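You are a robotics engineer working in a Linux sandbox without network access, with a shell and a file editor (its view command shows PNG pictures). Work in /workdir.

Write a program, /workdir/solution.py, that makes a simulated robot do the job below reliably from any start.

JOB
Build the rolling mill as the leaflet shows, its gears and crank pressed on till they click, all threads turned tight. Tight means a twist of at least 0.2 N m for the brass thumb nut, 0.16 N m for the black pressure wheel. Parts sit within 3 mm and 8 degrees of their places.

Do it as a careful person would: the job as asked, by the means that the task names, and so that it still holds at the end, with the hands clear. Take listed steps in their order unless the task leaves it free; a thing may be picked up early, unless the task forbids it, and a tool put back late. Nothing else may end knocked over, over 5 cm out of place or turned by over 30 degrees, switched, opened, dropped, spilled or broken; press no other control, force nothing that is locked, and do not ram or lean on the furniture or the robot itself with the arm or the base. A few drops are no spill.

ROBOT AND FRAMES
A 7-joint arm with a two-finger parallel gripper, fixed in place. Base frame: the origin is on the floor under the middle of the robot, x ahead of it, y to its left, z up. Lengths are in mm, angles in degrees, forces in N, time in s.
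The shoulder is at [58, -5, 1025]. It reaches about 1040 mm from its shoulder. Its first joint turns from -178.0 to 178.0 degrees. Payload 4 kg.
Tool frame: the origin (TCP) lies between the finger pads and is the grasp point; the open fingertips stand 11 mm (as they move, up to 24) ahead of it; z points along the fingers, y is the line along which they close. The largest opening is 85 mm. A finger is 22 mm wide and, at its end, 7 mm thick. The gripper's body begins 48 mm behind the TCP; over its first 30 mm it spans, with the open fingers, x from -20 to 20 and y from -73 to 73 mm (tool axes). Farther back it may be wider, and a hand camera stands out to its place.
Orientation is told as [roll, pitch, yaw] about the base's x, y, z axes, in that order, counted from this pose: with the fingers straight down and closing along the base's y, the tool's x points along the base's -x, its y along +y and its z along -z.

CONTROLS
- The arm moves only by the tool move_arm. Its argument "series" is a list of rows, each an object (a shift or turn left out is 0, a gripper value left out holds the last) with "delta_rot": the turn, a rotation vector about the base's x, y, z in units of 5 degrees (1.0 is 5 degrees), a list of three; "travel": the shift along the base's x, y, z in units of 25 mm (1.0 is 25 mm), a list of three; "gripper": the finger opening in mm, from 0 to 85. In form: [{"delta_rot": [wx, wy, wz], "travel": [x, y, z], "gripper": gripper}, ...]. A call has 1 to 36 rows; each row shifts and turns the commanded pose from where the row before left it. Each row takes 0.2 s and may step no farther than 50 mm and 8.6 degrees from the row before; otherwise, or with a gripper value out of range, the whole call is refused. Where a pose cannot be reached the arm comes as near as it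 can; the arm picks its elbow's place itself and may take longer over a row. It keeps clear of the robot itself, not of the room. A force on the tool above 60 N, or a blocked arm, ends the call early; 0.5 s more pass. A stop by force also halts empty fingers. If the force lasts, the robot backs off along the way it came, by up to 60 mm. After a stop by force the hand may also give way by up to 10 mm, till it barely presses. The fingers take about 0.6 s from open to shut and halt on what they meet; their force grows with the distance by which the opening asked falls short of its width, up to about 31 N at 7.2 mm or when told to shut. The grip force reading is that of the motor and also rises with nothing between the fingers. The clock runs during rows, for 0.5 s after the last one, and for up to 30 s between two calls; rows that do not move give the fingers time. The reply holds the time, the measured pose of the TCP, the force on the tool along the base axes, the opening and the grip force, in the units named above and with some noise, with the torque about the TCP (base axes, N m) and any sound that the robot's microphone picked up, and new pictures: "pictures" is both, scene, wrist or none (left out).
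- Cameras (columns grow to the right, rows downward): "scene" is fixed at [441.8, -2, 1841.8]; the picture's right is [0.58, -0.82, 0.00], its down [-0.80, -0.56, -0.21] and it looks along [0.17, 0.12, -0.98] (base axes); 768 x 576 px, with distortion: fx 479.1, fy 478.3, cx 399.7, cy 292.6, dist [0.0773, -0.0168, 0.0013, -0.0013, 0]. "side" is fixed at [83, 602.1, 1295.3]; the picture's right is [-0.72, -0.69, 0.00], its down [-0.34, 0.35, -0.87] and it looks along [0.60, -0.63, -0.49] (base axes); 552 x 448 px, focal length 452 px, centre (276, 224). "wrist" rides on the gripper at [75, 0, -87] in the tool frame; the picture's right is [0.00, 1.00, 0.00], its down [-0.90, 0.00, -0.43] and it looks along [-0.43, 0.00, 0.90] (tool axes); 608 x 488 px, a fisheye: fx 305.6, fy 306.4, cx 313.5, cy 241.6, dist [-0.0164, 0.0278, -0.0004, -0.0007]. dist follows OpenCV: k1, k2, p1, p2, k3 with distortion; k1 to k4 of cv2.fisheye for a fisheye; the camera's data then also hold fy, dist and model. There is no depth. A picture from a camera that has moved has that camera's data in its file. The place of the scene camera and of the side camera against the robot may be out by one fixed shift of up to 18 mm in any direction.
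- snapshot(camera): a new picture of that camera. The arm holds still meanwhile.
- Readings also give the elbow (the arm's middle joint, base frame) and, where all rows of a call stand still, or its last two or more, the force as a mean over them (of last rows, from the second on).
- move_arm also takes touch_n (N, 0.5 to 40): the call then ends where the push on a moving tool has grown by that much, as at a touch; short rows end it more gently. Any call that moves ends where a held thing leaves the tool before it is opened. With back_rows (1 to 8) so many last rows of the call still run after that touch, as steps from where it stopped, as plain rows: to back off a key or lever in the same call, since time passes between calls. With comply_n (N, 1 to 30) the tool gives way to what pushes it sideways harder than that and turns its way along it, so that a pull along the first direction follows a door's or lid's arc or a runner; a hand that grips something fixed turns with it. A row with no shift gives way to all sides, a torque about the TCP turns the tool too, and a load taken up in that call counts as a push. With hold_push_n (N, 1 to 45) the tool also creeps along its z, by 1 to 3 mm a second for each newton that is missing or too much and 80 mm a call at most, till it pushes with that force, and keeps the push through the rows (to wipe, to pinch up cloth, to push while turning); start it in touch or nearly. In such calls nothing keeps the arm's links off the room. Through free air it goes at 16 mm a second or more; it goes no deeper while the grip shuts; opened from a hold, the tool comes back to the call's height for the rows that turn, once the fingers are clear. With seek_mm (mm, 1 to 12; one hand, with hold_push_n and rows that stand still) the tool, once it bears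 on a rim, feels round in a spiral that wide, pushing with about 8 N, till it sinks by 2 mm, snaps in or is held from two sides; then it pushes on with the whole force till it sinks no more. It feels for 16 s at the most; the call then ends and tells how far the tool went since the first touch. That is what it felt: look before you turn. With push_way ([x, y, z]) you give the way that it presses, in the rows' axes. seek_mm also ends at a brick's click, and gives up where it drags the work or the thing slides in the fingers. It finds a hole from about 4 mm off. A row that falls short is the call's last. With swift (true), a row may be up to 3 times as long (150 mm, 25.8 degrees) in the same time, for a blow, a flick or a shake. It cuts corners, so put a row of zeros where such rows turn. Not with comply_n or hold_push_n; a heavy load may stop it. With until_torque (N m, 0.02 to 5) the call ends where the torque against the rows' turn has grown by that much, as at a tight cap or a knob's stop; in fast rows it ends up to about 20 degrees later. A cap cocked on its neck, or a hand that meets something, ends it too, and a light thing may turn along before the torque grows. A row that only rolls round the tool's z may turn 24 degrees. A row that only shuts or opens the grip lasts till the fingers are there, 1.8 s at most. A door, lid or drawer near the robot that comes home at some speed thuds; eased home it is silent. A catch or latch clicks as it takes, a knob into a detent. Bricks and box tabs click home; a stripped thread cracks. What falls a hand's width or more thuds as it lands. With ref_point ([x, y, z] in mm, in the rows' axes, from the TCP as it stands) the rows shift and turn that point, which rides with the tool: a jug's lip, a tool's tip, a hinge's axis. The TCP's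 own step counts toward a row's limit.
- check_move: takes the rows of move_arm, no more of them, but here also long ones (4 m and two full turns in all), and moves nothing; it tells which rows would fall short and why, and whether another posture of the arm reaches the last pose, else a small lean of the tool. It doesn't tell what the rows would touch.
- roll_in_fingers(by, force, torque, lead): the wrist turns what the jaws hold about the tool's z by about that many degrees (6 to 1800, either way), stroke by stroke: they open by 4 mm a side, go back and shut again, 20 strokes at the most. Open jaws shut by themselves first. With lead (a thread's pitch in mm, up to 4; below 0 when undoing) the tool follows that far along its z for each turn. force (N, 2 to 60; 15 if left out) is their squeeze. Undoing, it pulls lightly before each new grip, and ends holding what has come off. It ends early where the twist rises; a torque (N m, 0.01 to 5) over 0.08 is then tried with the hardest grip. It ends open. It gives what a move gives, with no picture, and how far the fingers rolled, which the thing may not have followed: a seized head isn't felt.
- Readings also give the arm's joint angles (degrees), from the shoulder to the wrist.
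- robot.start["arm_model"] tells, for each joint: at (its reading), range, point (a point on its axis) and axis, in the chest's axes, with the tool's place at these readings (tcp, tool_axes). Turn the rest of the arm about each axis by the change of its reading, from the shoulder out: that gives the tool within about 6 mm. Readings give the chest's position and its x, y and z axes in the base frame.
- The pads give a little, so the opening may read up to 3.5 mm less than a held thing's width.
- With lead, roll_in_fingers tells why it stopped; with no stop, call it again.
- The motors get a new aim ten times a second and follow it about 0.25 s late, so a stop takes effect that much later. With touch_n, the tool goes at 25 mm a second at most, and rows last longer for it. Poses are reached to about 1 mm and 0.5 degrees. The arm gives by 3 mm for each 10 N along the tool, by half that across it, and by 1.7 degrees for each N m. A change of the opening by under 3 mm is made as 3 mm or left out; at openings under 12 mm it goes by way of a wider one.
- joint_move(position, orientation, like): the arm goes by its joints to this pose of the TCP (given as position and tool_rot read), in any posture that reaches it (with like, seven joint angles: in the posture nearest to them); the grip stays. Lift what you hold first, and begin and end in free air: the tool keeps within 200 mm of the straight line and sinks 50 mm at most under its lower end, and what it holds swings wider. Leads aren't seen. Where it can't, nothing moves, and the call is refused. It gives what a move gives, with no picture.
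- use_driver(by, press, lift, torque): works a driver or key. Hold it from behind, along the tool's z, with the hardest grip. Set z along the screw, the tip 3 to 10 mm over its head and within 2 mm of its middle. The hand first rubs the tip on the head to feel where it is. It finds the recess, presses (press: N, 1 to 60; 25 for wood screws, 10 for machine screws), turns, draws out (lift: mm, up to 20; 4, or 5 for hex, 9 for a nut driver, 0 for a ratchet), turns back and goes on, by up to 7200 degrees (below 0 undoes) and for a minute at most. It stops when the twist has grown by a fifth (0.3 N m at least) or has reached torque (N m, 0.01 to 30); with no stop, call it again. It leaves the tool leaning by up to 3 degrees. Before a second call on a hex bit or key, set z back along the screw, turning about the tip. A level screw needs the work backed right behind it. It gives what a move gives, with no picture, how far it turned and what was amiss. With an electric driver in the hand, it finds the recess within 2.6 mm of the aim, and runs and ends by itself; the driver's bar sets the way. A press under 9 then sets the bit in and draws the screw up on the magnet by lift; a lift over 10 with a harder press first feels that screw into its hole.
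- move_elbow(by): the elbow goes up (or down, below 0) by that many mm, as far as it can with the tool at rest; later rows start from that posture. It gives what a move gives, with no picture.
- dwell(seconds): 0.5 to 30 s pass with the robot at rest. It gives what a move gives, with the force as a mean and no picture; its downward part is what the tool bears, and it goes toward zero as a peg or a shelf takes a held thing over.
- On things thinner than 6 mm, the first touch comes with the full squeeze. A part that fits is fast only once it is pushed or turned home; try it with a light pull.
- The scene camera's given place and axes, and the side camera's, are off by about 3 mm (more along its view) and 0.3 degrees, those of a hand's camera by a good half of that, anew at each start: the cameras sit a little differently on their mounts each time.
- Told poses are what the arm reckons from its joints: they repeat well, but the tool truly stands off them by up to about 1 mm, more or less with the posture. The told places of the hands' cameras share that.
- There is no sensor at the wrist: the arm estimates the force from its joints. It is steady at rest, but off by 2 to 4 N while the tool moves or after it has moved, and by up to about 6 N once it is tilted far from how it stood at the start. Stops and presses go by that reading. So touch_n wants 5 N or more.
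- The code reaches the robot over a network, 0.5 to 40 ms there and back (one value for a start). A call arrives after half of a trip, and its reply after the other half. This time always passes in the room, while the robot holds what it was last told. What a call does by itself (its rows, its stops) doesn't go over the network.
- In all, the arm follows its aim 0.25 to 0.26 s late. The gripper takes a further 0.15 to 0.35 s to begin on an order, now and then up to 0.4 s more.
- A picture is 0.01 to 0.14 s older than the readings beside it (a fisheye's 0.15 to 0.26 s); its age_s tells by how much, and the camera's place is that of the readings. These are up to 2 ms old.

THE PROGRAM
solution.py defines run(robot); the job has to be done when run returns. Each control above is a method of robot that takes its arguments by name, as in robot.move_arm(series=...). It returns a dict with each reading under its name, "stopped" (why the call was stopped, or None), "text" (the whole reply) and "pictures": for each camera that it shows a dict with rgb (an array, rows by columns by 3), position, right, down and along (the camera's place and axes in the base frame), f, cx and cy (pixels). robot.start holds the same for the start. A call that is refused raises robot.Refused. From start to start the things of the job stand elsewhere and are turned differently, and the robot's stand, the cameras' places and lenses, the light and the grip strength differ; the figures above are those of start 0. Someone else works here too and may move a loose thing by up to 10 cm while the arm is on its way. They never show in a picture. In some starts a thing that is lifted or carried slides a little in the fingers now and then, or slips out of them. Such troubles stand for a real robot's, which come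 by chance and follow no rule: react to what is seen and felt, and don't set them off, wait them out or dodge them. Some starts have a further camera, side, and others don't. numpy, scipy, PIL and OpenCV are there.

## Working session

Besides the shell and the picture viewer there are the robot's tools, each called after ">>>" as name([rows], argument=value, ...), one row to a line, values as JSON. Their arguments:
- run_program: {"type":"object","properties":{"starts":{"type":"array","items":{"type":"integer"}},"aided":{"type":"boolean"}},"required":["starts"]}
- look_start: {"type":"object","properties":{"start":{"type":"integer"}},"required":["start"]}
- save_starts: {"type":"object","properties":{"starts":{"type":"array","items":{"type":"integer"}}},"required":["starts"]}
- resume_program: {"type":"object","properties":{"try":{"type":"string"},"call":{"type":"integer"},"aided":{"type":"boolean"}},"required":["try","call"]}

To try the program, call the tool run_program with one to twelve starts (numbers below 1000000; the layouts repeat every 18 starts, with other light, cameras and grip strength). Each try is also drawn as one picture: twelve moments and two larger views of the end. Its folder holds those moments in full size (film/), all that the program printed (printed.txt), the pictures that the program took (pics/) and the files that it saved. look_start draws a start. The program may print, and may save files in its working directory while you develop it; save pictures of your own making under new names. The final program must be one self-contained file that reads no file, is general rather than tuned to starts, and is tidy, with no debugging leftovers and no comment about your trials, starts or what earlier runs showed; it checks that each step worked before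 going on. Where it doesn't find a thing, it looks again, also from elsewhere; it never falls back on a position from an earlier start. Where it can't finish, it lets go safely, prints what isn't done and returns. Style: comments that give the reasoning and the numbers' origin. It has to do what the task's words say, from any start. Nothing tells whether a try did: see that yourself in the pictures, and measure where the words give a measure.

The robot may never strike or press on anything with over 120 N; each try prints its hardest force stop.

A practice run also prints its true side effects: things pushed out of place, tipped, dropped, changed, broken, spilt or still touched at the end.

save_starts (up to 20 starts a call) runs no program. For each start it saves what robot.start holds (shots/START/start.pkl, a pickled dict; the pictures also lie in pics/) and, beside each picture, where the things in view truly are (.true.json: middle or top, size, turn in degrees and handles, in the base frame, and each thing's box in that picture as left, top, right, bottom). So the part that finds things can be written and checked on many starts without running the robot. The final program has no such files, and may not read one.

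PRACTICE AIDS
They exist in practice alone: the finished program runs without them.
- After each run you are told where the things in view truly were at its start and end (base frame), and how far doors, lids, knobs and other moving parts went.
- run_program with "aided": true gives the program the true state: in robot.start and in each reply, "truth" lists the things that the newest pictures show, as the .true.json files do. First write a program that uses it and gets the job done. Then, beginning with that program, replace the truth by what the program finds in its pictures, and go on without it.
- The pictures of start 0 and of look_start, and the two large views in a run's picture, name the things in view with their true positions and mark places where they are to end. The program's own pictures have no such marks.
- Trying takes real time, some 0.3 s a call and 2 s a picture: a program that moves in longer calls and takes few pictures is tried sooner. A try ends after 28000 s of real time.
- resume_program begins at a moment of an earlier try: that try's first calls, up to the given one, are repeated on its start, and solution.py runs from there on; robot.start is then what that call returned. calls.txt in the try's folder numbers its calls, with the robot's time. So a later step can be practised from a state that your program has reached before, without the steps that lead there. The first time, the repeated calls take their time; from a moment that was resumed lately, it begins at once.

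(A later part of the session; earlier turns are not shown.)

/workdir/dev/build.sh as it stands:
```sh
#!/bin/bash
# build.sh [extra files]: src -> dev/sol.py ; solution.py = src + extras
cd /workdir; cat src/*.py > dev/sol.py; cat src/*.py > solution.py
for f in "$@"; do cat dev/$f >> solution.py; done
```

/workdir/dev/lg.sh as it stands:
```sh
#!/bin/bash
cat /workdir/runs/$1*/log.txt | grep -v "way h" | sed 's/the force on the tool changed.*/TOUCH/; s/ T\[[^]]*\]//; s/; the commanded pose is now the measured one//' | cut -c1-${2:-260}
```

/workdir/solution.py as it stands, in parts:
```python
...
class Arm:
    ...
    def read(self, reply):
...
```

View /workdir/start0/pics/000_side.png

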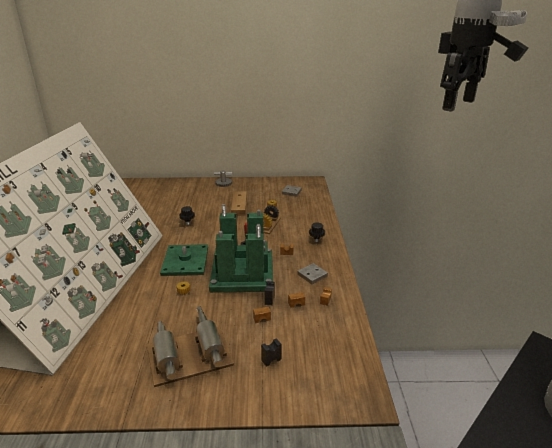

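```bash
cd /workdir; ls pics runs; cat dev/dv.py; free -m
```

```text
pics:
a.png
all0.png
all1.png
all2.png
b.png
l1.png
l2.png
l3.png

runs:
001_start0
003_start0
004_start0
005_start0
007_start1
007_start10
007_start11
007_start13
007_start17
007_start9
008_start12
008_start16
009_start12
009_start16
010_start0
010_start1
010_start2
010_start3
010_start4
010_start5
011_start10
011_start11
011_start12
011_start13
011_start14
011_start15
011_start16
011_start17
011_start6
011_start7
011_start8
011_start9
012_start14
013_start14
014_start14
015_start14
016_start14
017_start14
018_start14
import pickle,glob
from sol import *
from PIL import Image, ImageDraw
from scipy.spatial import cKDTree
np.set_printoptions(precision=2, suppress=True, linewidth=170)
CAMT=np.eye(4);CAMT[:3,:3]=np.array([[0,1,0],unit([-.9031,0,-.4296]),unit([-.4296,0,.9031])]).T;CAMT[:3,3]=[75,0,-87]
def sheet(ims,cols,name='a',labels=None):
    h=max(i.shape[0] for i in ims);w=max(i.shape[1] for i in ims)
    W=Image.new('RGB',(w*cols,h*((len(ims)+cols-1)//cols)));D=ImageDraw.Draw(W)
    for k,i in enumerate(ims):
        W.paste(Image.fromarray(i),(w*(k%cols),h*(k//cols)))
        if labels: D.text((w*(k%cols)+3,h*(k//cols)+3),str(labels[k]),fill=(255,255,0),font_size=16,stroke_width=1,stroke_fill=(0,0,0))
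    W.save(f'/workdir/pics/{name}.png')
def oldviews(d):
    out={}
    for k,p in pickle.load(open(f'/workdir/runs/{d}/views.pkl','rb')).items():
        v=View(p)
        if v.fisheye: v.tool=v.told@inv(CAMT); v.opening=p['tool'][2] if 'tool' in p else 85.
        out[k]=v
    return out
def zoom(v,tgt,size,n=500,items=(),hand=True):
    d=np.asarray(tgt,float)-v.eye; L=norm(d); d/=L
    r=np.cross(d,Z)
    if norm(r)<0.2: r=-v.pose[:3,0]; r=r-d*(r@d)
    r=unit(r); dn=np.cross(d,r); g=(np.arange(n)-(n-1)/2)*size/n
    m=v.project(tgt+g[None,:,None]*r+g[:,None,None]*dn).astype(np.float32)
    im=cv2.remap(v.rgb,m,None,cv2.INTER_CUBIC)
    im=(255*np.clip(im*(235/np.percentile(im,99.5))/255,0,1)**0.7).astype(np.uint8)
    for k,(sh,po) in enumerate(items):
        q=apply(po,visible_edges(v,sh,po,[o for j,o in enumerate(items) if j!=k])[:,:3])-v.eye
        for p in np.c_[q@r,q@dn]/(q@d)[:,None]*L*n/size+(n-1)/2:
            cv2.circle(im,tuple(int(round(c*16)) for c in p),14,[(255,0,0),(0,0,255),(255,0,255),(0,255,255)][k%4],-1,cv2.LINE_AA,4)
    return im
def fit_dims(views,build,dims,poses,spread,fixed=(),mount=None,iters=(3,2,1.5,1.5),hand=True,others=()):
    """views: list of (view, instance index). fits dims + poses (+ camera mount)"""
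    dims=dict(dims);names=[k for k in dims if k not in fixed];free=np.flatnonzero(spread);poses=list(poses)
    N=len(names)+len(free)*len(poses)+(6 if mount is not None else 0)
    for reach in iters:
        sh=build(**dims);per=[build(**{**dims,k:dims[k]+.02}) for k in names];J=[];r=[];w=[]
        for v,i in views:
            if mount is not None: v.pose=v.told@nudge(np.eye(4),mount)
            po=poses[i];rows=visible_edges(v,sh,po,others);L=inv(v.pose)@po
            if len(rows)<8: continue
            px,nn=edge_pixels(v,rows,L);m,ww=nearest_edges(v,px,nn,reach);j=np.zeros((len(m),N));eye=apply(inv(po),v.eye)
            for k,s in enumerate(per):
                R2=np.vstack([s.edges]+[e for q in s.solids for e in q.outline(eye,s.step)])
                idx=cKDTree(R2*[1,1,1,5,5,5]).query(rows*[1,1,1,5,5,5])[1];d=R2[idx,:3]-rows[:,:3];d-=rows[:,3:]*(d*rows[:,3:]).sum(1)[:,None]
                d[norm(d)>.07]=0
                j[:,k]=((v.lens(apply(L,rows[:,:3]+d))-px)*nn).sum(1)/.02
            for k,f in enumerate(free):
                j[:,len(names)+i*len(free)+k]=((v.lens(apply(inv(v.pose)@nudge(po,np.eye(6)[f]*.01),rows[:,:3]))-px)*nn).sum(1)/.01
            if mount is not None:
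                for f in range(6): j[:,N-6+f]=((v.lens(apply(inv(v.told@nudge(np.eye(4),mount+np.eye(6)[f]*.01))@po,rows[:,:3]))-px)*nn).sum(1)/.01
            J.append(j);r.append(m);w.append(ww)
        J=np.vstack(J);r=np.hstack(r);w=np.hstack(w);s=np.zeros(N)
        for _ in range(6):
            W=w/(1+((r-J@s)/(.35*reach))**2);H=J.T@(W[:,None]*J)+np.eye(N)*.5;s=np.linalg.solve(H,J.T@(W*r))
        for k,nm in enumerate(names): dims[nm]+=s[k]
        for i in range(len(poses)):
            x=np.zeros(6);x[free]=s[len(names)+i*len(free):][:len(free)];poses[i]=nudge(poses[i],x)
        if mount is not None: mount=mount+s[-6:]
    sd=np.sqrt(np.diag(inv(H)))
    print(', '.join(f'{k}={dims[k]:.2f}'+(f'(±{sd[i]:.1f})' if sd[i]>.15 else '') for i,k in enumerate(names)),'| score %.2f'%np.mean(w*(np.abs(r-J@s)<1)),'rms %.2f'%np.sqrt(np.average((r-J@s)**2,weights=W)))
    for p in poses: print('  pose',p[:3,3],'yaw %.2f'%heading(p[:3,0]),p[:3,2])
    if mount is not None: print('  mount',mount)
    return dims,poses,mount
def rundir(r,s=None): return sorted(glob.glob(f'/workdir/runs/{r:03d}_start{"*" if s is None else s}')+glob.glob(f'/workdir/runs/{r:03d}_start{"*" if s is None else s}_*'))[0]
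def view(d,n,mount=None):
    import os
    p,tool,op=pickle.load(open(f'{d}/v/{n}.pkl','rb'));p['rgb']=cv2.imdecode(p['rgb'],1);v=View(p,tool,op);v.n=n
    if mount is None and os.path.exists(f'{d}/mount.npy'): mount=np.load(f'{d}/mount.npy')
    if mount is not None and v.fisheye: v.pose=v.told@mount if '/01[01]_'.replace('[01]',d.split('/0')[-1][1]) in d and d.split('/0')[-1][:2] in ('10','11') else v.tool@mount
    return v
def defaults(f):
    import inspect
    return {k:float(p.default) for k,p in inspect.signature(f).parameters.items()}
def sdir(s): return rundir(10 if s<6 else 11,s)
def ortho(B,vs,sc=1.25,lab=True):
    g=np.stack(np.meshgrid(np.arange(-400,600,sc),np.arange(380,-280,-sc),8),-1)[:,:,0];P=apply(B.mill,g);out=np.zeros(g.shape,np.uint8);best=np.full(g.shape[:2],1e9)
    for v in vs:
        px=v.project(P).astype(np.float32);ok=cv2.remap((v.open_pixels&~v.cover(FRAME,B.mill)).astype(np.uint8),px,None,0)>0
        d=np.where(ok,norm(P-v.eye),1e9);m=d<best;best[m]=d[m];out[m]=cv2.remap(v.rgb,px,None,1)[m]
    f=lambda p:((apply(inv(B.mill),p)[...,:2]-[-400,380])*[1,-1]/sc).astype(int)
    for t in B.things:
        for q in f(apply(t.pose,t.shape.points[::3])): cv2.circle(out,tuple(q.tolist()),0,(0,255,255))
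        cv2.putText(out,t.kind.name[:5],tuple((f(t.middle)+[-15,-16]).tolist()),0,.38,(255,255,255),1,16)
    lo,hi=B.area.lo,B.area.hi;cv2.polylines(out,[f(apply(B.mill,[[lo[0],lo[1],0],[hi[0],lo[1],0],[hi[0],hi[1],0],[lo[0],hi[1],0]]))],1,(255,0,0));cv2.polylines(out,[f(apply(B.leaflet,[[-210,0,0],[210,0,0]]))],0,(255,0,0),2)
    return out
KINDS={k.name:k for k in PARTS+(BLOCK,)}
def layout(s):
    m,lo,hi,lf,th=pickle.load(open(f'/workdir/dev/layout{s}.pkl','rb'));B=Bench(m);B.area.lo,B.area.hi,B.leaflet=lo,hi,lf;B.things=[Thing(KINDS[n],p) for n,p in th];return B
def sviews(s): d=sdir(s);return [view(d,n) for n in range(3,len(glob.glob(d+'/v/*'))+1)]
class FakeRobot:
    def __init__(s,n=0): s.start=pickle.load(open(f'/workdir/shots/{n}/start.pkl','rb'))
               total        used        free      shared  buff/cache   available
Mem:            3984         344        3424          13         436        3639
Swap:              0           0           0
```

```bash
cd /workdir/dev; ./build.sh log.py ck.py; python -c "import ast;ast.parse(open('/workdir/solution.py').read())"; grep -h "roll" /workdir/runs/016*/log.txt | cut -c1-400 | head -5
```

```text
  #182 t614 roll by=1800 lead=1.25 torque=0.3 p[576.7 171.5 906.8] F[-2.1 0.6 2.3] T[-0.03 -0.21 0.18] o0.0 g32.5 j[-1 77 1 64 -4] fingers rolled: 0.0 | strokes: 0 | stopped: the jaws are shut, and hold nothing
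```

>>> run_program(starts=[0,3,9], aided=true)

```text
start 0: the program ran to its end; ended at 1221 s after 291 calls; force stops 0; side effects: none; picture: runs/019_start0/film.png
truly, at the start (base frame, mm): 
truly, at the end (base frame, mm): bronze bearing middle [682.0, 67.0, 784.0], turned 135.0 degrees; black spacer block middle [682.0, 67.0, 811.0], turned 135.0 degrees; bronze bearing middle [623.0, 127.0, 839.0], turned -46.0 degrees; steel feed table middle [621.0, 66.0, 806.0], turned 135.0 degrees; bronze bearing middle [623.0, 127.0, 784.0], turned 135.0 degrees; black spacer block middle [623.0, 127.0, 811.0], turned -45.0 degrees; bronze bearing middle [682.0, 67.0, 839.0], turned -45.0 degrees; steel feed table middle [685.0, 128.0, 806.0], turned -44.0 degrees; long steel roll middle [663.0, 87.0, 794.0], turned 45.0 degrees; short steel roll middle [657.0, 93.0, 829.0], turned 45.0 degrees; green mill bridge middle [653.0, 97.0, 870.0], turned -45.0 degrees; silver handle wheel middle [654.0, 97.0, 890.0], turned 137.0 degrees; brass thumb nut middle [598.0, 102.0, 869.0], turned -65.0 degrees; brass thumb nut middle [707.0, 92.0, 869.0], turned 3.0 degrees; black pressure wheel middle [624.0, 127.0, 872.0], turned -38.0 degrees; black pressure wheel middle [683.0, 67.0, 872.0], turned -121.0 degrees

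start 3: the program ran to its end; ended at 923 s after 214 calls; force stops 0; side effects: none; picture: runs/019_start3/film.png
truly, at the start (base frame, mm): 
truly, at the end (base frame, mm): bronze bearing middle [612.0, 209.0, 784.0], turned 135.0 degrees; black spacer block middle [611.0, 209.0, 811.0], turned -45.0 degrees; bronze bearing middle [552.0, 268.0, 839.0], turned -45.0 degrees; steel feed table middle [550.0, 207.0, 806.0], turned -45.0 degrees; bronze bearing middle [552.0, 268.0, 784.0], turned -45.0 degrees; black spacer block middle [552.0, 268.0, 811.0], turned 135.0 degrees; bronze bearing middle [612.0, 209.0, 839.0], turned 135.0 degrees; steel feed table middle [614.0, 271.0, 806.0], turned -45.0 degrees; long steel roll middle [594.0, 227.0, 794.0], turned -135.0 degrees; short steel roll middle [587.0, 234.0, 829.0], turned -135.0 degrees; green mill bridge middle [582.0, 239.0, 870.0], turned -45.0 degrees; silver handle wheel middle [685.0, -88.0, 759.0], turned -61.0 degrees; brass thumb nut middle [527.0, 243.0, 869.0], turned 70.0 degrees; brass thumb nut middle [634.0, 233.0, 879.0], turned -105.0 degrees; black pressure wheel middle [699.0, 304.0, 762.0], turned 131.0 degrees; black pressure wheel middle [995.0, 118.0, 762.0], turned -13.0 degrees
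FAILED Trouble('the thumb nut did not come tight')

start 9: the program ran to its end; ended at 387 s after 157 calls; force stops 0; side effects: none; picture: runs/019_start9/film.png
truly, at the start (base frame, mm): 
truly, at the end (base frame, mm): bronze bearing middle [588.0, 162.0, 784.0], turned -45.0 degrees; black spacer block middle [647.0, 102.0, 811.0], turned -45.0 degrees; bronze bearing middle [559.0, 216.0, 750.0], turned -27.0 degrees; steel feed table middle [735.0, -112.0, 745.0], turned -153.0 degrees; bronze bearing middle [647.0, 102.0, 784.0], turned 135.0 degrees; black spacer block middle [587.0, 162.0, 811.0], turned -45.0 degrees; bronze bearing middle [587.0, 162.0, 839.0], turned -45.0 degrees; steel feed table middle [845.0, -118.0, 745.0], turned -63.0 degrees; long steel roll middle [629.0, 121.0, 794.0], turned -135.0 degrees; short steel roll middle [622.0, 128.0, 829.0], turned -135.0 degrees; green mill bridge middle [789.0, 117.0, 758.0], turned 155.0 degrees; silver handle wheel middle [1018.0, 90.0, 759.0], turned -52.0 degrees; brass thumb nut middle [583.0, 268.0, 748.0], turned 145.0 degrees; brass thumb nut middle [710.0, -198.0, 748.0], turned -69.0 degrees; black pressure wheel middle [967.0, -19.0, 758.0], turned -35.0 degrees; black pressure wheel middle [912.0, -223.0, 762.0], turned 89.0 degrees
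FAILED Trouble('the upper bearing could not be brought to its place')
```

```bash
cd /workdir; dev/lg.sh 019_start0 200 | grep -v "^  view" | grep -v "^  #" | head -330
```

```text
scene [658.11  95.13 750.43] 0.615418553352356
wrist [652.57  98.28 737.79] 0.7321779131889343
mount [ 0.01 -1.09  1.24  0.    0.    0.06  1.25  0.77 -1.16 -0.04 -0.26 -0.03] 0.7047849297523499
   found steel table [ 383.76 -123.      5.  ] [0. 0. 1.] 1.86 1.08
   found thumb nut [292.82 -66.18   8.  ] [0. 0. 1.] 1.82 0.67
   found steel table [ -13.13 -143.01    5.  ] [0. 0. 1.] 1.8 1.03
   found top plate [ 46.13 123.55  18.  ] [0. 0. 1.] 1.75 0
   found thumb nut [-60.69 111.13   8.  ] [0. 0. 1.] 1.74 0.79
   found lower bearing [ -93.69 -160.2    10.  ] [0. 0. 1.] 1.72 1.14
   found upper bearing [-142.82  -39.81   10.  ] [0. 0. 1.] 1.71 1.44
   found upper bearing [-102.8  -104.57   10.  ] [0. 0. 1.] 1.7 1.46
   found pressure wheel [206.19 141.08  22.2 ] [0. 0. 1.] 1.67 1.02
   found crank [109.1   -4.83  22.  ] [0. 0. 1.] 1.66 0
   found spacer [-90.76 -54.67  17.5 ] [0. 0. 1.] 1.64 0.82
   found black gear [222.74 -64.33  22.2 ] [0. 0. 1.] 1.64 1.36
   found spacer [-241.22  -55.01   17.5 ] [0. 0. 1.] 1.61 1.34
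   found lower bearing [ 72.16 -94.73  10.  ] [0. 0. 1.] 1.61 1.13
   found pressure wheel [ 118.14 -165.17   22.2 ] [0. 0. 1.] 1.59 0.94
   found centre gear [448.72  71.91  19.35] [0. 0. 1.] 1.55 1.06
   found brass gear [176.4  -44.34  22.2 ] [0. 0. 1.] 1.47 0.64
   found long roller [-201.72   49.66   22.  ] [0. 0. 1.] 1.4 1.34
   found short roller [-232.35  112.25   22.  ] [0. 0. 1.] 1.31 0
mount [-0.03  0.    0.    0.    0.   -0.   -0.04 -0.01  0.02 -0.    0.01 -0.  ] 0.7055279612541199
mill [652.56  97.19 739.68] rise 0.6581038738293046 missing []
== ck 18 start real 118s cpu 19s
== ck 18 lower bearing real 138s cpu 39s
ROUTE lower bearing 5.3 True w 15 [ 0.    0.   34.97] [ 0.  0. -1.] gripcost 0.59
seen [-0.14  0.1   0.  ] [0.33] 0.68 0.9893617021276596 1.0
   audit []
TROUBLE the fingers missed the lower bearing
== ck 23 lower bearing real 170s cpu 39s
   audit []
   audit []
   found lower bearing [ 162.45 -124.41   10.  ] [0. 0. 1.] 1.68 0
ROUTE lower bearing 5.2 True w 15 [ 0.    0.   34.97] [ 0.  0. -1.] gripcost 0.59
seen [-0.08  0.11  0.  ] [-0.27] 0.69 0.973404255319149 1.0
   audit []
hand [-0.    0.18 -0.26] [-0.13 -1.54  0.01] ray -0.21 perp -0.14 y 0.18 0.75
frame [0.06 0.13 0.  ] 0.74
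hand [-0.02  0.27 -0.24] [ 0.05 -0.71 -0.01] ray -0.19 perp -0.15 y 0.27 0.87
   short -0.9
INSPECT lower bearing 0.9375 [ 0.61 -0.31  0.11] [0.3] 0.69
== ck 36 lower bearing real 220s cpu 40s
ROUTE lower bearing 5.4 True w 15 [ 0.    0.   34.97] [ 0.  0. -1.] gripcost 0.59
seen [0.24 0.41 0.  ] [0.47] 0.6 1.0 1.0
   audit []
hand [ 0.92  0.07 -1.17] [-0.04 -1.15 -0.01] ray -1.48 perp 0.11 y 0.07 0.61
frame [ 0.09 -0.12  0.  ] 0.68
hand [-1.05 -0.22  0.92] [-0.13 -1.38 -0.01] ray 1.35 perp -0.36 y -0.22 0.8
   short -0.3
INSPECT lower bearing 1.0 [ 0.24 -0.35  0.25] [0.04] 0.7
== ck 47 long roller real 268s cpu 41s
ROUTE long roller 4.4 True w 34 [ -0.     0.   -15.38] [0. 0. 1.] gripcost 0.00
seen [-0.57 -0.14  0.  ] [-2.21] 0.52 None 0.9466666666666667
   audit []
hand [ 0.38 -0.06 -0.22] [ 0.   -1.41 -0.14] ray -0.38 perp 0.21 y -0.06 0.37
frame [ 0.12 -0.16  0.  ] 0.64
hand [-0.07  0.27 -0.02] [-0.02 -0.13  0.56] ray 0.01 perp -0.07 y 0.27 0.45
   short -0.6
INSPECT long roller 0.98 [0.83 0.13 0.15] [-0.18] 0.66
== ck 58 spacer real 306s cpu 41s
ROUTE spacer 5.3 True w 15 [ 0.    0.   43.47] [ 0.  0. -1.] gripcost 0.08
seen [ 0.39 -0.25  0.  ] [-1.47] 0.8 0.9910998092816274 1.0
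   audit []
hand [-1.85  0.19  0.78] [ 0.17 -1.82 -0.03] ray 1.67 perp -1.11 y 0.19 0.63
frame [-0.01  0.2   0.  ] 0.73
hand [-0.33 -0.41  0.81] [-0.03  1.93 -0.  ] ray 0.86 perp 0.18 y -0.41 0.74
   short 0.0
INSPECT spacer 1.0 [0.74 0.09 0.27] [0.12] 0.51
== ck 69 spacer real 345s cpu 42s
ROUTE spacer 5.8 True w 15 [-0.   -1.61 44.4 ] [ 0.    0.09 -1.  ] gripcost 0.19
seen [-0.26  0.33  0.  ] [-0.13] 0.76 0.9836182336182336 1.0
   audit []
hand [-1.74 -0.19  2.23] [0.42 1.47 0.06] ray 2.82 perp -0.22 y -0.19 0.69
frame [0.2  0.01 0.  ] 0.7
hand [ 3.28 -0.43 -2.65] [0.16 3.59 0.04] ray -4.02 perp 1.26 y -0.43 0.75
   short -0.2
INSPECT spacer 1.0 [ 0.21 -0.32 -0.04] [-1.3] 0.59
== ck 80 short roller real 391s cpu 43s
ROUTE short roller 4.4 True w 34 [ -0.     0.   -15.38] [0. 0. 1.] gripcost 0.00
seen [-0.43 -0.14  0.  ] [0.64] 0.52 None 0.9666666666666667
   audit []
hand [ 0.04  0.14 -0.02] [-0.01 -1.55  0.21] ray -0.04 perp 0.02 y 0.14 0.47
frame [-0.47 -0.03  0.  ] 0.62
hand [-0.01  0.09 -0.01] [-0.01 -0.1   0.32] ray -0.01 perp -0.02 y 0.09 0.5
   short -0.4
INSPECT short roller 0.9866666666666667 [-0.44 -0.06 -0.79] [-0.16] 0.58
== ck 91 upper bearing real 434s cpu 44s
ROUTE upper bearing 5.3 True w 15 [ 0.    0.   34.47] [ 0.  0. -1.] gripcost 0.41
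seen [ 0.13 -0.34  0.  ] [-0.49] 0.73 0.9459672677848074 1.0
   audit []
hand [-0.44  0.23  0.68] [-0.16 -2.02  0.  ] ray 0.81 perp 0.02 y 0.23 0.7
frame [0.1 0.1 0. ] 0.72
hand [-0.32  0.01  0.11] [ 0.08 -0.91 -0.07] ray 0.27 perp -0.20 y 0.01 0.81
   short -1.2
INSPECT upper bearing 1.0 [ 0.26  0.51 -0.61] [-0.1] 0.57
== ck 102 upper bearing real 486s cpu 48s
ROUTE upper bearing 5.4 True w 15 [ 0.    0.   34.47] [ 0.  0. -1.] gripcost 0.41
seen [ 0.37 -0.9   0.  ] [-0.53] 0.79 0.9628736639946559 1.0
   audit []
hand [-1.39  0.23  1.91] [ 0.04  1.8  -0.02] ray 2.36 perp -0.08 y 0.23 0.76
   TRUE-est tool [ 0.19  0.24 -0.22] yaw 0 tilt 180 est tilt 0
frame [ 0.32 -0.21  0.  ] 0.64
hand [-1.11 -0.32  1.16] [-0.04 -0.92 -0.01] ray 1.59 perp -0.27 y -0.32 0.81
   TRUE-est tool [ 0.33 -0.4  -0.62] yaw 0 tilt 180 est tilt 0
   TRUE-est tool [ 0.04 -0.25 -0.32] yaw 0 tilt 180 est tilt 0
   short -0.9
INSPECT upper bearing 1.0 [-0.03  0.86  0.74] [0.48] 0.64
   TRUE-est mill [-0.58  0.13  0.52] yaw 1 tilt 180 est tilt 0
== ck 113 steel table real 529s cpu 49s
ROUTE steel table 5.2 True w 44 [ 0.   21.   23.14] [ 0.  0. -1.] gripcost 0.51
seen [ 0.03 -0.12  0.  ] [0.15] 0.93 0.9902426653864826 1.0
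   TRUE-est mill [-0.7   0.39  0.32] yaw 0 tilt 0 est tilt 0
   audit []
hand [-0.06  0.09 -0.14] [ 0.04 -0.8  -0.12] ray -0.10 perp -0.12 y 0.09 0.9
   TRUE-est tool [-0.22  0.49 -0.08] yaw 0 tilt 0 est tilt 0
frame [ 0.07 -0.33  0.  ] 0.62
hand [-0.17 -0.01  0.39] [-0.09  0.41  0.07] ray 0.42 perp 0.03 y -0.01 0.85
   TRUE-est tool [ 0.31 -0.46  0.04] yaw 0 tilt 0 est tilt 0
   TRUE-est tool [ 0.24 -0.53 -0.45] yaw 0 tilt 0 est tilt 0
   short 0.5
INSPECT steel table 1.0 [-0.05  0.57  1.41] [-0.09] 0.89
   TRUE-est mill [-0.43  0.66  0.52] yaw 0 tilt 0 est tilt 0
== ck 124 steel table real 566s cpu 51s
ROUTE steel table 12.5 False w 43.8 [-12.09   0.    25.93] [ 0.5   0.   -0.87] gripcost 0.77
seen [ 0.03 -0.18  0.  ] [0.31] 0.83 0.9274948720235441 1.0
   TRUE-est mill [-0.24  0.23  0.32] yaw 0 tilt 0 est tilt 0
   audit []
hand [ 0.06  0.18 -0.81] [ 0.14 -0.29 -0.  ] ray -0.70 perp -0.41 y 0.18 0.79
   TRUE-est tool [ 0.11 -0.26 -0.41] yaw 0 tilt 0 est tilt 0
== ck 133 steel table real 596s cpu 51s
ROUTE steel table 5.2 True w 44 [ 0.   21.   23.14] [ 0.  0. -1.] gripcost 0.51
seen [-0.26 -0.21  0.  ] [-0.32] 0.93 0.9908483439860546 1.0
   TRUE-est mill [-0.1   0.27  0.32] yaw 0 tilt 0 est tilt 0
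   audit []
hand [-0.58 -0.09  0.32] [-0.2  -0.65  0.25] ray 0.63 perp -0.22 y -0.09 1.0
   TRUE-est tool [-0.    0.25 -0.22] yaw -1 tilt 0 est tilt 0
frame [-0.13 -0.17  0.  ] 0.66
hand [ 0.66 -0.01 -1.01] [-0.   -0.41  0.09] ray -1.19 perp -0.20 y -0.01 0.97
   TRUE-est tool [ 0.3   0.36 -0.19] yaw 0 tilt 0 est tilt 0
   TRUE-est tool [-0.05  0.04  0.41] yaw 0 tilt 0 est tilt 0
   short 7.0
   left -0.1 [ 0.01  0.16 -0.1 ]
INSPECT steel table 1.0 [ 0.41 -0.33  3.67] [1.44] 0.93
   TRUE-est mill [ 0.96 -0.11  0.52] yaw 1 tilt 0 est tilt 0
== ck 145 top plate real 659s cpu 52s
ROUTE top plate 5.8 True w 26 [ 0.92  1.59 34.95] [-0.04 -0.08 -1.  ] gripcost 1.48
seen [-0.3   0.04  0.  ] [0.06] 0.77 0.9693475815523059 0.9766666666666667
   TRUE-est mill [-0.21 -0.17  0.32] yaw 0 tilt 0 est tilt 0
   audit []
hand [-0.02 -0.03 -0.52] [-0.36 -0.21  0.51] ray -0.41 perp -0.32 y -0.03 0.68
   TRUE-est tool [-0.5   0.38 -0.06] yaw -1 tilt 0 est tilt 0
frame [-0.44  0.5   0.  ] 0.63
hand [-0.12 -0.01  0.21] [0.07 0.38 0.03] ray 0.24 perp 0.02 y -0.01 0.69
   TRUE-est tool [ 0.55 -0.32  0.04] yaw 0 tilt 0 est tilt 0
   TRUE-est tool [0.03 0.37 0.59] yaw 0 tilt 0 est tilt 0
   short 0.5
INSPECT top plate 0.9832775919732442 [ 0.53  0.63 -0.16] [-0.28] 0.75
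   TRUE-est mill [0.3  0.41 0.32] yaw 0 tilt 0 est tilt 0
== ck 156 thumb nut real 689s cpu 52s
ROUTE thumb nut 4.1 True w 24.4 [ 0.    0.   25.13] [ 0.  0. -1.] gripcost 0.02
seen [-0.31 -0.13  0.  ] [0.] 0.84 0.9514269215006892 1.0
   TRUE-est mill [-0.28  0.34  0.32] yaw 32 tilt 0 est tilt 0
   audit []
hand [-0.84 -0.03  0.5 ] [-0.01 -0.53 -0.  ] ray 0.90 perp -0.39 y -0.03 0.53
   TRUE-est tool [-0.34  0.03 -0.22] yaw 32 tilt 1 est tilt 0
frame [ 0.3  -0.07  0.  ] 0.55
hand [-0.22  0.24  0.38] [-0.05  0.39 -0.  ] ray 0.44 perp 0.04 y 0.24 0.53
   TRUE-est tool [0.41 0.2  0.08] yaw 32 tilt 1 est tilt 0
   TRUE-est tool [0.33 0.49 0.08] yaw 32 tilt 1 est tilt 0
   short 0.2
INSPECT thumb nut 1.0 [ 0.4  -0.02  1.84] [-0.] 0.79
   TRUE-est mill [ 0.05 -0.16 -0.18] yaw 32 tilt 0 est tilt 0
   turns 6.530555555555555 the twist at the wrist rose to the torque asked for
INSPECT thumb nut 1.0 [0.06 0.35 1.52] [-0.] 0.77
   TRUE-est mill [-0.05 -0.12  0.32] yaw -20 tilt 0 est tilt 0
== ck 174 thumb nut real 913s cpu 53s
ROUTE thumb nut 5.1 True w 24.4 [ 3.32  0.   26.84] [-0.17  0.   -0.98] gripcost 0.27
seen [-0.26  0.1   0.  ] [0.] 0.95 0.8919720460418135 1.0
   TRUE-est mill [ 0.58 -0.03  0.32] yaw 6 tilt 0 est tilt 0
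   audit []
hand [-1.3  -0.05  0.78] [-0.04 -2.48 -0.01] ray 1.39 perp -0.62 y -0.05 0.76
   TRUE-est tool [ 0.51 -0.01 -0.13] yaw 6 tilt 1 est tilt 0
frame [0.09 0.55 0.  ] 0.63
hand [-0.96  0.09  0.95] [-0.07 -0.02 -0.01] ray 1.33 perp -0.23 y 0.09 0.74
   TRUE-est tool [0.15 0.15 0.3 ] yaw 6 tilt 1 est tilt 0
   TRUE-est tool [ 0.31  0.15 -0.59] yaw 6 tilt 1 est tilt 0
   short 0.1
INSPECT thumb nut 1.0 [-0.21  0.08  2.4 ] [-0.53] 0.85
   TRUE-est mill [ 0.07 -0.12 -0.18] yaw 7 tilt 0 est tilt 0
   turns 6.008333333333334 the twist at the wrist rose to the torque asked for
INSPECT thumb nut 1.0 [ 0.02 -0.14  2.09] [-0.] 0.79
   TRUE-est mill [ 0.05 -0.33  0.32] yaw -42 tilt 0 est tilt 0
== ck 192 pressure wheel real 1104s cpu 53s
ROUTE pressure wheel 4.4 True w 25.6 [ 0.    0.   56.56] [ 0.  0. -1.] gripcost 0.36
seen [-0.25  0.77  0.  ] [0.] 0.31 0.9547650417215634 1.0
   TRUE-est mill [ 0.37 -0.51  0.12] yaw 36 tilt 0 est tilt 0
   audit []
hand [ 0.04 -0.24  1.08] [-0.07  2.85  0.  ] ray 0.90 perp 0.60 y -0.24 0.5
   TRUE-est tool [0.06 0.26 0.08] yaw 36 tilt 1 est tilt 0
frame [0.01 0.02 0.  ] 0.63
hand [ 0.54  0.1  -0.32] [-0.05  1.15  0.  ] ray -0.56 perp 0.29 y 0.10 0.5
   TRUE-est tool [ 0.01 -0.07  0.08] yaw 37 tilt 1 est tilt 0
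   TRUE-est tool [ 0.06 -0.27 -0.32] yaw 37 tilt 1 est tilt 0
   short -0.5
INSPECT pressure wheel 1.0 [-0.44  0.61 -3.49] [0.] 0.28
   TRUE-est mill [0.6  0.72 0.12] yaw 37 tilt 0 est tilt 0
   turns 2.897222222222222 the twist at the wrist rose to the torque asked for
INSPECT pressure wheel 1.0 [-0.03  1.12 -2.52] [0.] 0.3
   TRUE-est mill [0.61 0.72 0.12] yaw 7 tilt 0 est tilt 0
== ck 209 pressure wheel real 1243s cpu 56s
ROUTE pressure wheel 6.5 True w 35.8 [-6.42  0.   39.77] [ 0.42  0.   -0.91] gripcost 0.93
seen [-0.95  0.1   0.  ] [0.] 0.37 0.9439006024096386 1.0
   TRUE-est mill [0.75 0.39 0.12] yaw -26 tilt 0 est tilt 0
   audit []
hand [ 1.07  0.14 -1.32] [-0.18 -2.72 -0.08] ray -1.70 perp 0.09 y 0.14 0.53
   TRUE-est tool [0.58 0.35 0.34] yaw -26 tilt 0 est tilt 0
frame [ 0.37 -0.27  0.  ] 0.45
hand [-1.87 -0.83  1.83] [ 0.37  2.65 -0.14] ray 2.58 perp -0.44 y -0.83 0.39
   TRUE-est tool [0.68 0.14 0.27] yaw -26 tilt 0 est tilt 0
   TRUE-est tool [ 0.59 -0.07  0.34] yaw -26 tilt 0 est tilt 0
   short -0.5
INSPECT pressure wheel 1.0 [ 0.69 -0.94 -2.26] [-0.69] 0.27
   TRUE-est mill [0.74 0.02 0.12] yaw -26 tilt 0 est tilt 0
   turns 2.9916666666666667 the twist at the wrist rose to the torque asked for
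INSPECT pressure wheel 1.0 [-0.68  0.56 -3.63] [0.] 0.24
   TRUE-est mill [0.61 0.12 0.12] yaw 14 tilt 0 est tilt 0
== ck 226 centre gear real 1408s cpu 57s
ROUTE centre gear 16.6 False w 48 [ 5.21 -9.02 22.28] [-0.41  0.71 -0.57] gripcost 2.63
seen [0.83 0.04 0.  ] [2.37] 0.33 0.8903705274284942 1.0
   TRUE-est mill [-1.25 -0.96 -0.03] yaw -2 tilt 0 est tilt 0
   audit []
hand [ 1.69  0.07 -3.06] [-0.15 -2.4  -0.05] ray -3.47 perp -0.43 y 0.07 0.31
   TRUE-est tool [ 0.   -0.21 -0.87] yaw -3 tilt 1 est tilt 0
== ck 235 centre gear real 1443s cpu 64s
ROUTE centre gear 5.3 True w 16 [-4.11 -1.1  37.89] [ 0.25  0.07 -0.97] gripcost 0.00
seen [-1.43 -1.27  0.  ] [-5.77] 0.32 0.9647962315681338 1.0
   TRUE-est mill [-0.66  0.26 -0.03] yaw 2 tilt 0 est tilt 0
   audit []
hand [ 0.68 -0.46 -0.28] [ 0.04  1.37 -0.39] ray -0.63 perp 0.39 y -0.46 0.37
   TRUE-est tool [ 0.13  0.33 -1.06] yaw 2 tilt 0 est tilt 0
frame [0.35 0.57 0.  ] 0.62
hand [ 0.44 -0.15 -0.61] [-0.36  0.27 -0.19] ray -0.76 perp 0.01 y -0.15 0.26
   TRUE-est tool [ 0.55  0.36 -1.28] yaw 2 tilt 1 est tilt 0
   TRUE-est tool [ 0.26 -0.04 -1.05] yaw 2 tilt 1 est tilt 0
   short -0.4
INSPECT centre gear 1.0 [0.26 0.77 4.67] [0.98] 0.49
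   TRUE-est mill [0.88 0.83 0.17] yaw 2 tilt 0 est tilt 0
== ck 246 brass gear real 1479s cpu 65s
ROUTE brass gear 7.6 True w 34.4 [ 10.67   0.   -16.64] [-0.26  0.    0.97] gripcost 1.38
seen [-0.37 -0.05  0.  ] [-3.23] 0.43 0.8911402537710397 0.9848484848484849
   audit []
hand [ 1.14  0.1  -1.03] [0.02 4.31 0.07] ray -1.51 perp 0.28 y 0.10 0.2
frame [-1.75 -0.29  0.  ] 0.66
hand [ 0.6  -0.32 -2.26] [-0.01 -1.42 -0.04] ray -2.17 perp -0.89 y -0.32 0.35
   short -0.2
   left -3.9 [-3.85 -0.81  0.75]
INSPECT brass gear 0.7965116279069767 [-0.56  1.33 -0.37] [1.28] 0.58
== ck 258 black gear real 1519s cpu 67s
ROUTE black gear 7.5 True w 34.4 [ 10.67   0.   -16.64] [-0.26  0.    0.97] gripcost 1.38
seen [1.33 0.03 0.  ] [0.93] 0.62 0.9468997610899327 1.0
   audit []
hand [-0.29  0.22 -1.4 ] [-0.02  0.66 -0.07] ray -0.94 perp -1.08 y 0.22 0.35
frame [-0.67 -0.31  0.  ] 0.47
hand [-0.43 -0.58 -0.49] [ 0.   -2.51  0.02] ray -0.12 perp -0.64 y -0.58 0.28
   short 0.5
   left -4.7 [-4.67 -0.25  1.52]
INSPECT black gear 1.0 [-0.82 -1.33 -0.8 ] [-0.18] 0.66
== ck 270 crank real 1566s cpu 69s
ROUTE crank 15.0 False w 15.6 [39.    0.   42.46] [ 0.  0. -1.] gripcost 0.00
seen [-0.71  0.38  0.  ] [0.34] 0.68 0.7492030958945992 0.9023255813953488
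   audit []
hand [ 0.27 -0.05 -1.11] [-0.   -1.98  0.01] ray -1.01 perp -0.52 y -0.05 0.58
== ck 279 crank real 1586s cpu 69s
ROUTE crank 9.9 True w 19.8 [-11.54  -6.66  22.62] [ 0.75  0.43 -0.5 ] gripcost 1.09
seen [-0.46  2.75  0.  ] [-0.] 0.51 None 0.6081081081081081
   audit []
hand [-0.04  3.86  0.34] [0.12 1.39 0.45] ray 0.59 perp 0.13 y 3.86 0.41
frame [-0.22 -2.15  0.  ] 0.47
hand [-1.46  1.41  5.79] [-0.12  0.14 -0.21] ray 5.90 perp 1.45 y 1.41 0.41
   short 16.1
   left -5.1 [-5.09 -3.08  4.14]
INSPECT crank 0.7976190476190477 [ 0.13  0.35 -0.28] [0.22] 0.52
== ck 291 end real 1633s cpu 70s
ALL DONE
```

View /workdir/runs/019_start0/film.png

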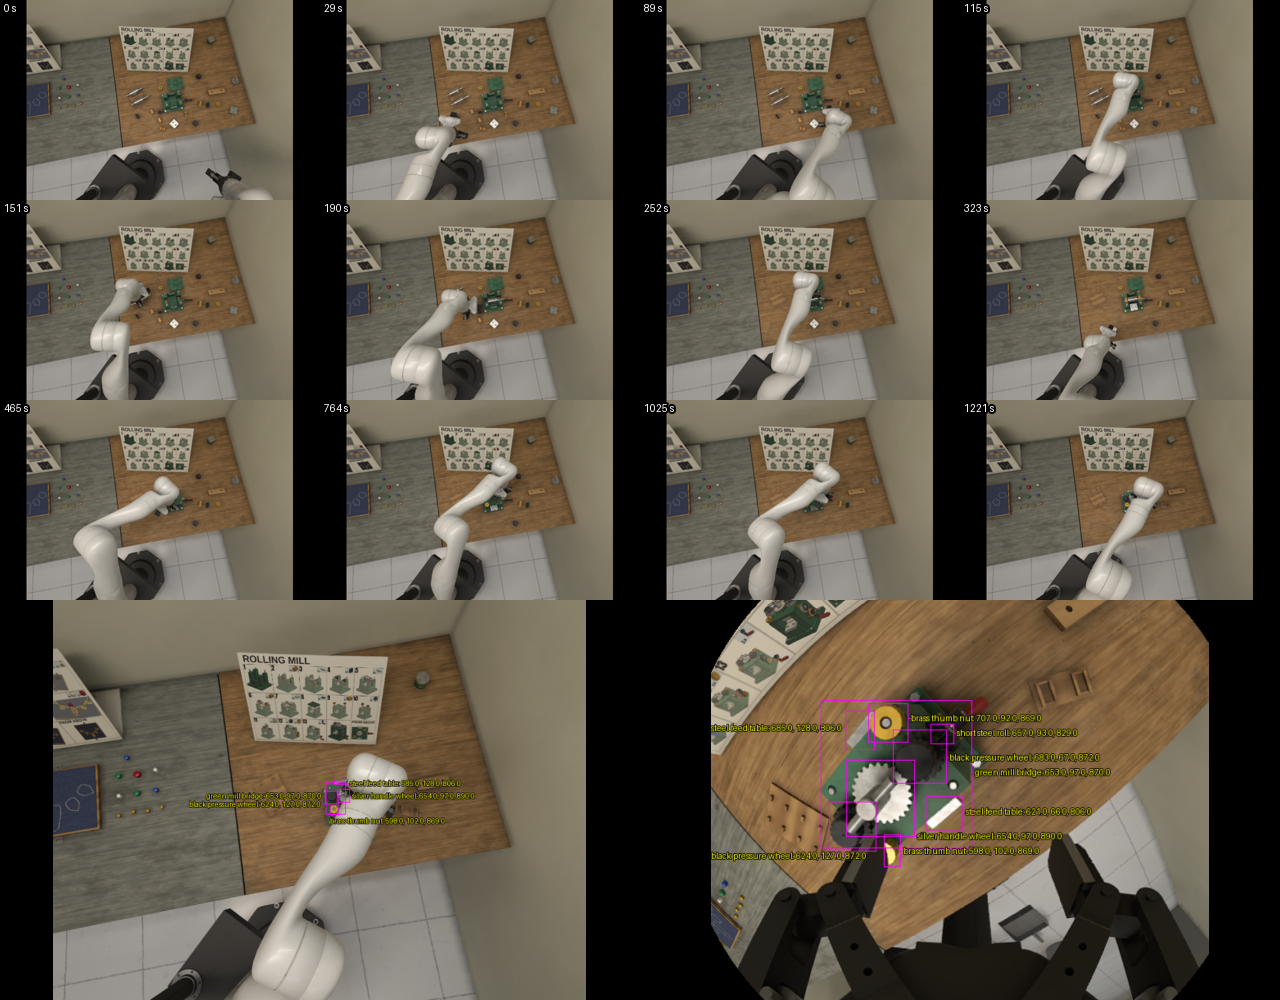

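```bash
cd /workdir; dev/lg.sh 019_start0 330 | sed -n '/== ck 246/,$p' | grep -v "^  view" | cut -c1-330 | grep -v audit
```

```text
== ck 246 brass gear real 1479s cpu 65s
ROUTE brass gear 7.6 True w 34.4 [ 10.67   0.   -16.64] [-0.26  0.    0.97] gripcost 1.38
  #247 t1124 move n17 pic g=50.4 p[731.9 -17.6 837.9] F[-1.5 1.5 0.6] o51.2 g0.1 j[-15 53 -9 66 -48] 
seen [-0.37 -0.05  0.  ] [-3.23] 0.43 0.8911402537710397 0.9848484848484849
  #248 t1125 move n5 p[745.2 -71.3 816.0] F[-0.0 2.3 0.6] o51.2 g0.1 j[-14 47 -9 68 -47] 
  #249 t1128 move n2 touch_n=8 p[745.5 -71.0 778.1] F[-1.3 2.0 1.8] o51.2 g0.0 j[-14 48 -10 64 -46] 
  #250 t1130 move n4 pic g=0.0 p[745.5 -71.1 778.3] F[-1.2 2.0 2.0] o33.5 g31.3 j[-14 48 -10 64 -46] 
hand [ 1.14  0.1  -1.03] [0.02 4.31 0.07] ray -1.51 perp 0.28 y 0.10 0.2
  #251 t1131 move n3 p[745.6 -70.4 808.4] F[0.1 1.5 -2.0] o33.5 g31.0 j[-13 47 -10 67 -46] 
  #252 t1133 move n10 pic p[730.4 13.0 809.7] F[-1.6 3.2 -1.0] o33.5 g31.3 j[-18 43 -5 74 -35] 
frame [-1.75 -0.29  0.  ] 0.66
hand [ 0.6  -0.32 -2.26] [-0.01 -1.42 -0.04] ray -2.17 perp -0.89 y -0.32 0.35
  #253 t1134 move n3 p[726.5 17.2 810.1] F[-0.7 2.6 -1.2] o33.5 g30.4 j[-18 45 -5 73 -35] 
  #254 t1137 move n3 touch_n=7 p[700.1 43.3 809.6] F[1.8 -0.6 -0.8] o33.5 g30.6 j[-18 56 -6 66 -37] 
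   short -0.2
  #255 t1140 move n5 hold_push_n=24 seek_mm=3 push_way=[-0.71 0.71 -0.0] p[697.2 45.6 810.6] F[11.2 -7.0 -2.6] o33.2 g30.8 j[-17 64 -5 57 -38] the tool went since the first touch: [-2.4, 2.3, 1.0] | heard: snap | stopped in row 5: it sank and bears again, or is held from two sides
   left -3.9 [-3.85 -0.81  0.75]
  #256 t1141 move n3 g=40.4 p[697.1 45.7 810.6] F[0.7 0.5 -1.0] o40.5 g0.2 j[-17 64 -5 57 -38] 
  #257 t1142 move n3 p[725.0 18.0 810.7] F[-1.1 2.1 0.8] o40.5 g0.1 j[-16 54 -4 63 -37] 
  #258 t1146 move n15 pic g=85.0 p[629.8 49.4 955.3] F[1.4 2.1 0.1] o85.2 g0.0 j[-21 72 14 67 -10] 
INSPECT brass gear 0.7965116279069767 [-0.56  1.33 -0.37] [1.28] 0.58
== ck 258 black gear real 1519s cpu 67s
ROUTE black gear 7.5 True w 34.4 [ 10.67   0.   -16.64] [-0.26  0.    0.97] gripcost 1.38
  #259 t1151 move n16 pic g=50.4 p[742.6 -10.5 837.8] F[-0.2 2.3 0.8] o50.5 g0.0 j[-12 52 -11 64 -51] 
seen [1.33 0.03 0.  ] [0.93] 0.62 0.9468997610899327 1.0
  #260 t1153 move n6 p[766.6 -117.3 815.2] F[-1.0 1.4 0.8] o50.5 g0.0 j[-11 31 -11 78 -44] 
  #261 t1155 move n2 touch_n=8 p[766.4 -117.4 777.7] F[-0.5 2.7 2.0] o50.5 g0.1 j[-11 32 -11 74 -43] 
  #262 t1157 move n4 pic g=0.0 p[766.4 -117.5 778.0] F[-0.7 2.7 1.7] o33.5 g30.7 j[-11 32 -11 74 -43] 
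hand [-0.29  0.22 -1.4 ] [-0.02  0.66 -0.07] ray -0.94 perp -1.08 y 0.22 0.35
  #263 t1158 move n3 p[766.4 -117.6 808.4] F[-1.1 2.1 -1.5] o33.5 g30.9 j[-11 31 -11 77 -44] 
  #264 t1161 move n11 pic p[721.9 28.1 844.9] F[-0.4 2.0 -1.1] o33.5 g30.7 j[-7 13 -4 103 -45] 
frame [-0.67 -0.31  0.  ] 0.47
hand [-0.43 -0.58 -0.49] [ 0.   -2.51  0.02] ray -0.12 perp -0.64 y -0.58 0.28
  #265 t1162 move n3 p[718.0 32.1 845.2] F[-0.1 1.6 -0.4] o33.5 g30.7 j[-7 18 -4 100 -45] 
  #266 t1164 move n3 touch_n=7 p[703.7 46.2 844.9] F[0.6 0.2 0.5] o33.5 g30.4 j[-7 29 -4 94 -46] 
   short 0.5
  #267 t1167 move n5 hold_push_n=24 seek_mm=3 push_way=[-0.71 0.71 -0.0] p[700.0 49.8 846.4] F[12.1 -8.3 -1.5] o33.2 g30.7 j[-5 45 -2 80 -47] the tool went since the first touch: [-3.6, 3.5, 1.4] | heard: snap | stopped in row 5: it sank and bears again, or is held from two sides
   left -4.7 [-4.67 -0.25  1.52]
  #268 t1168 move n3 g=40.4 p[699.9 49.7 846.8] F[1.5 0.8 -0.5] o40.5 g0.1 j[-5 44 -2 80 -47] 
  #269 t1170 move n3 p[727.7 21.3 846.1] F[-1.0 2.2 -0.2] o40.5 g0.0 j[-5 31 -2 88 -45] 
  #270 t1173 move n14 pic g=85.0 p[630.4 48.8 955.5] F[0.5 2.2 -0.2] o84.8 g0.0 j[-13 72 9 67 -6] 
INSPECT black gear 1.0 [-0.82 -1.33 -0.8 ] [-0.18] 0.66
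== ck 270 crank real 1566s cpu 69s
ROUTE crank 15.0 False w 15.6 [39.    0.   42.46] [ 0.  0. -1.] gripcost 0.00
  #271 t1176 move n10 pic g=31.6 p[738.4 0.1 841.7] F[0.1 2.3 -0.0] o31.5 g0.1 j[-5 41 4 77 -24] 
seen [-0.71  0.38  0.  ] [0.34] 0.68 0.7492030958945992 0.9023255813953488
  #272 t1177 move n4 p[738.6 1.0 812.7] F[-0.7 2.4 0.5] o31.5 g0.0 j[-5 43 4 74 -24] 
  #273 t1179 move n2 touch_n=8 p[738.3 0.8 781.4] F[-0.5 1.4 1.3] o31.5 g0.1 j[-4 44 4 70 -25] 
  #274 t1181 move n4 pic g=0.0 p[738.3 0.8 781.6] F[-0.5 1.2 1.4] o15.2 g30.9 j[-4 44 4 70 -25] 
hand [ 0.27 -0.05 -1.11] [-0.   -1.98  0.01] ray -1.01 perp -0.52 y -0.05 0.58
  #275 t1182 move n3 p[738.2 0.5 812.4] F[-0.4 2.0 -0.6] o15.2 g31.1 j[-4 43 4 73 -24] 
  #276 t1186 move n16 p[696.5 272.3 796.2] F[-0.2 2.0 0.0] o15.2 g30.7 j[-1 38 1 75 -73] 
  #277 t1187 move n2 touch_n=6 p[696.6 271.7 791.8] F[0.7 2.4 -0.4] o15.2 g31.0 j[-1 38 1 74 -73] stopped in row 1: TOUCH
  #278 t1189 move n3 g=21.6 p[696.6 271.9 792.5] F[0.7 2.2 -0.4] o21.2 g0.1 j[-1 38 1 74 -73] 
  #279 t1190 move n3 p[696.2 271.9 831.9] F[0.3 2.1 1.1] o21.2 g0.0 j[-1 36 1 79 -73] 
== ck 279 crank real 1586s cpu 69s
ROUTE crank 9.9 True w 19.8 [-11.54  -6.66  22.62] [ 0.75  0.43 -0.5 ] gripcost 1.09
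  #280 t1193 move n12 pic g=35.8 p[717.3 262.2 823.0] F[-0.3 2.6 1.7] o36.5 g0.1 j[32 48 31 68 -109] 
seen [-0.46  2.75  0.  ] [-0.] 0.51 None 0.6081081081081081
  #281 t1195 move n6 p[680.0 323.5 810.1] F[0.2 3.1 1.0] o36.0 g0.1 j[31 39 29 76 -110] 
  #282 t1197 move n3 touch_n=8 p[680.0 323.5 761.8] F[-0.2 1.7 2.3] o36.5 g0.0 j[31 36 28 76 -112] 
  #283 t1199 move n4 pic g=0.0 p[680.0 323.5 761.9] F[-0.2 1.8 2.3] o19.5 g30.5 j[31 36 28 76 -112] 
hand [-0.04  3.86  0.34] [0.12 1.39 0.45] ray 0.59 perp 0.13 y 3.86 0.41
  #284 t1200 move n3 p[680.5 323.7 792.8] F[0.3 2.4 -0.6] o19.5 g30.6 j[31 38 29 76 -110] 
  #285 t1206 move n25 pic p[732.7 6.5 804.7] F[-2.1 2.0 -0.6] o19.5 g30.5 j[-24 27 -16 88 -21] 
frame [-0.22 -2.15  0.  ] 0.47
hand [-1.46  1.41  5.79] [-0.12  0.14 -0.21] ray 5.90 perp 1.45 y 1.41 0.41
  #286 t1207 move n3 p[727.9 11.5 806.0] F[-1.6 1.6 0.3] o19.5 g31.3 j[-24 31 -16 86 -21] 
  #287 t1208 move n3 touch_n=7 p[722.7 17.2 804.9] F[-1.6 1.5 -0.8] o19.5 g30.7 j[-24 36 -16 82 -20] stopped in row 1: TOUCH
   short 16.1
  #288 t1215 move n5 hold_push_n=24 seek_mm=3 push_way=[-0.71 0.71 -0.0] p[705.8 30.3 809.5] F[7.3 -4.8 -0.6] o19.5 g31.1 j[-24 61 -17 61 -19] the tool went since the first touch: [-16.6, 13.5, 3.8] | heard: snap | stopped in row 5: it sank and bears again, or is held from two sides
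   left -5.1 [-5.09 -3.08  4.14]
  #289 t1216 move n3 g=25.8 p[705.7 30.1 809.3] F[-1.1 1.1 0.6] o26.0 g0.0 j[-24 61 -17 61 -19] 
  #290 t1217 move n3 p[734.0 3.0 810.0] F[-1.7 1.2 -0.1] o25.5 g0.1 j[-22 49 -16 68 -20] 
  #291 t1221 move n17 pic g=85.0 p[650.5 30.6 955.9] F[1.0 1.6 1.0] o85.2 g0.1 j[-16 67 11 69 -7] 
INSPECT crank 0.7976190476190477 [ 0.13  0.35 -0.28] [0.22] 0.52
== ck 291 end real 1633s cpu 70s
ALL DONE
```

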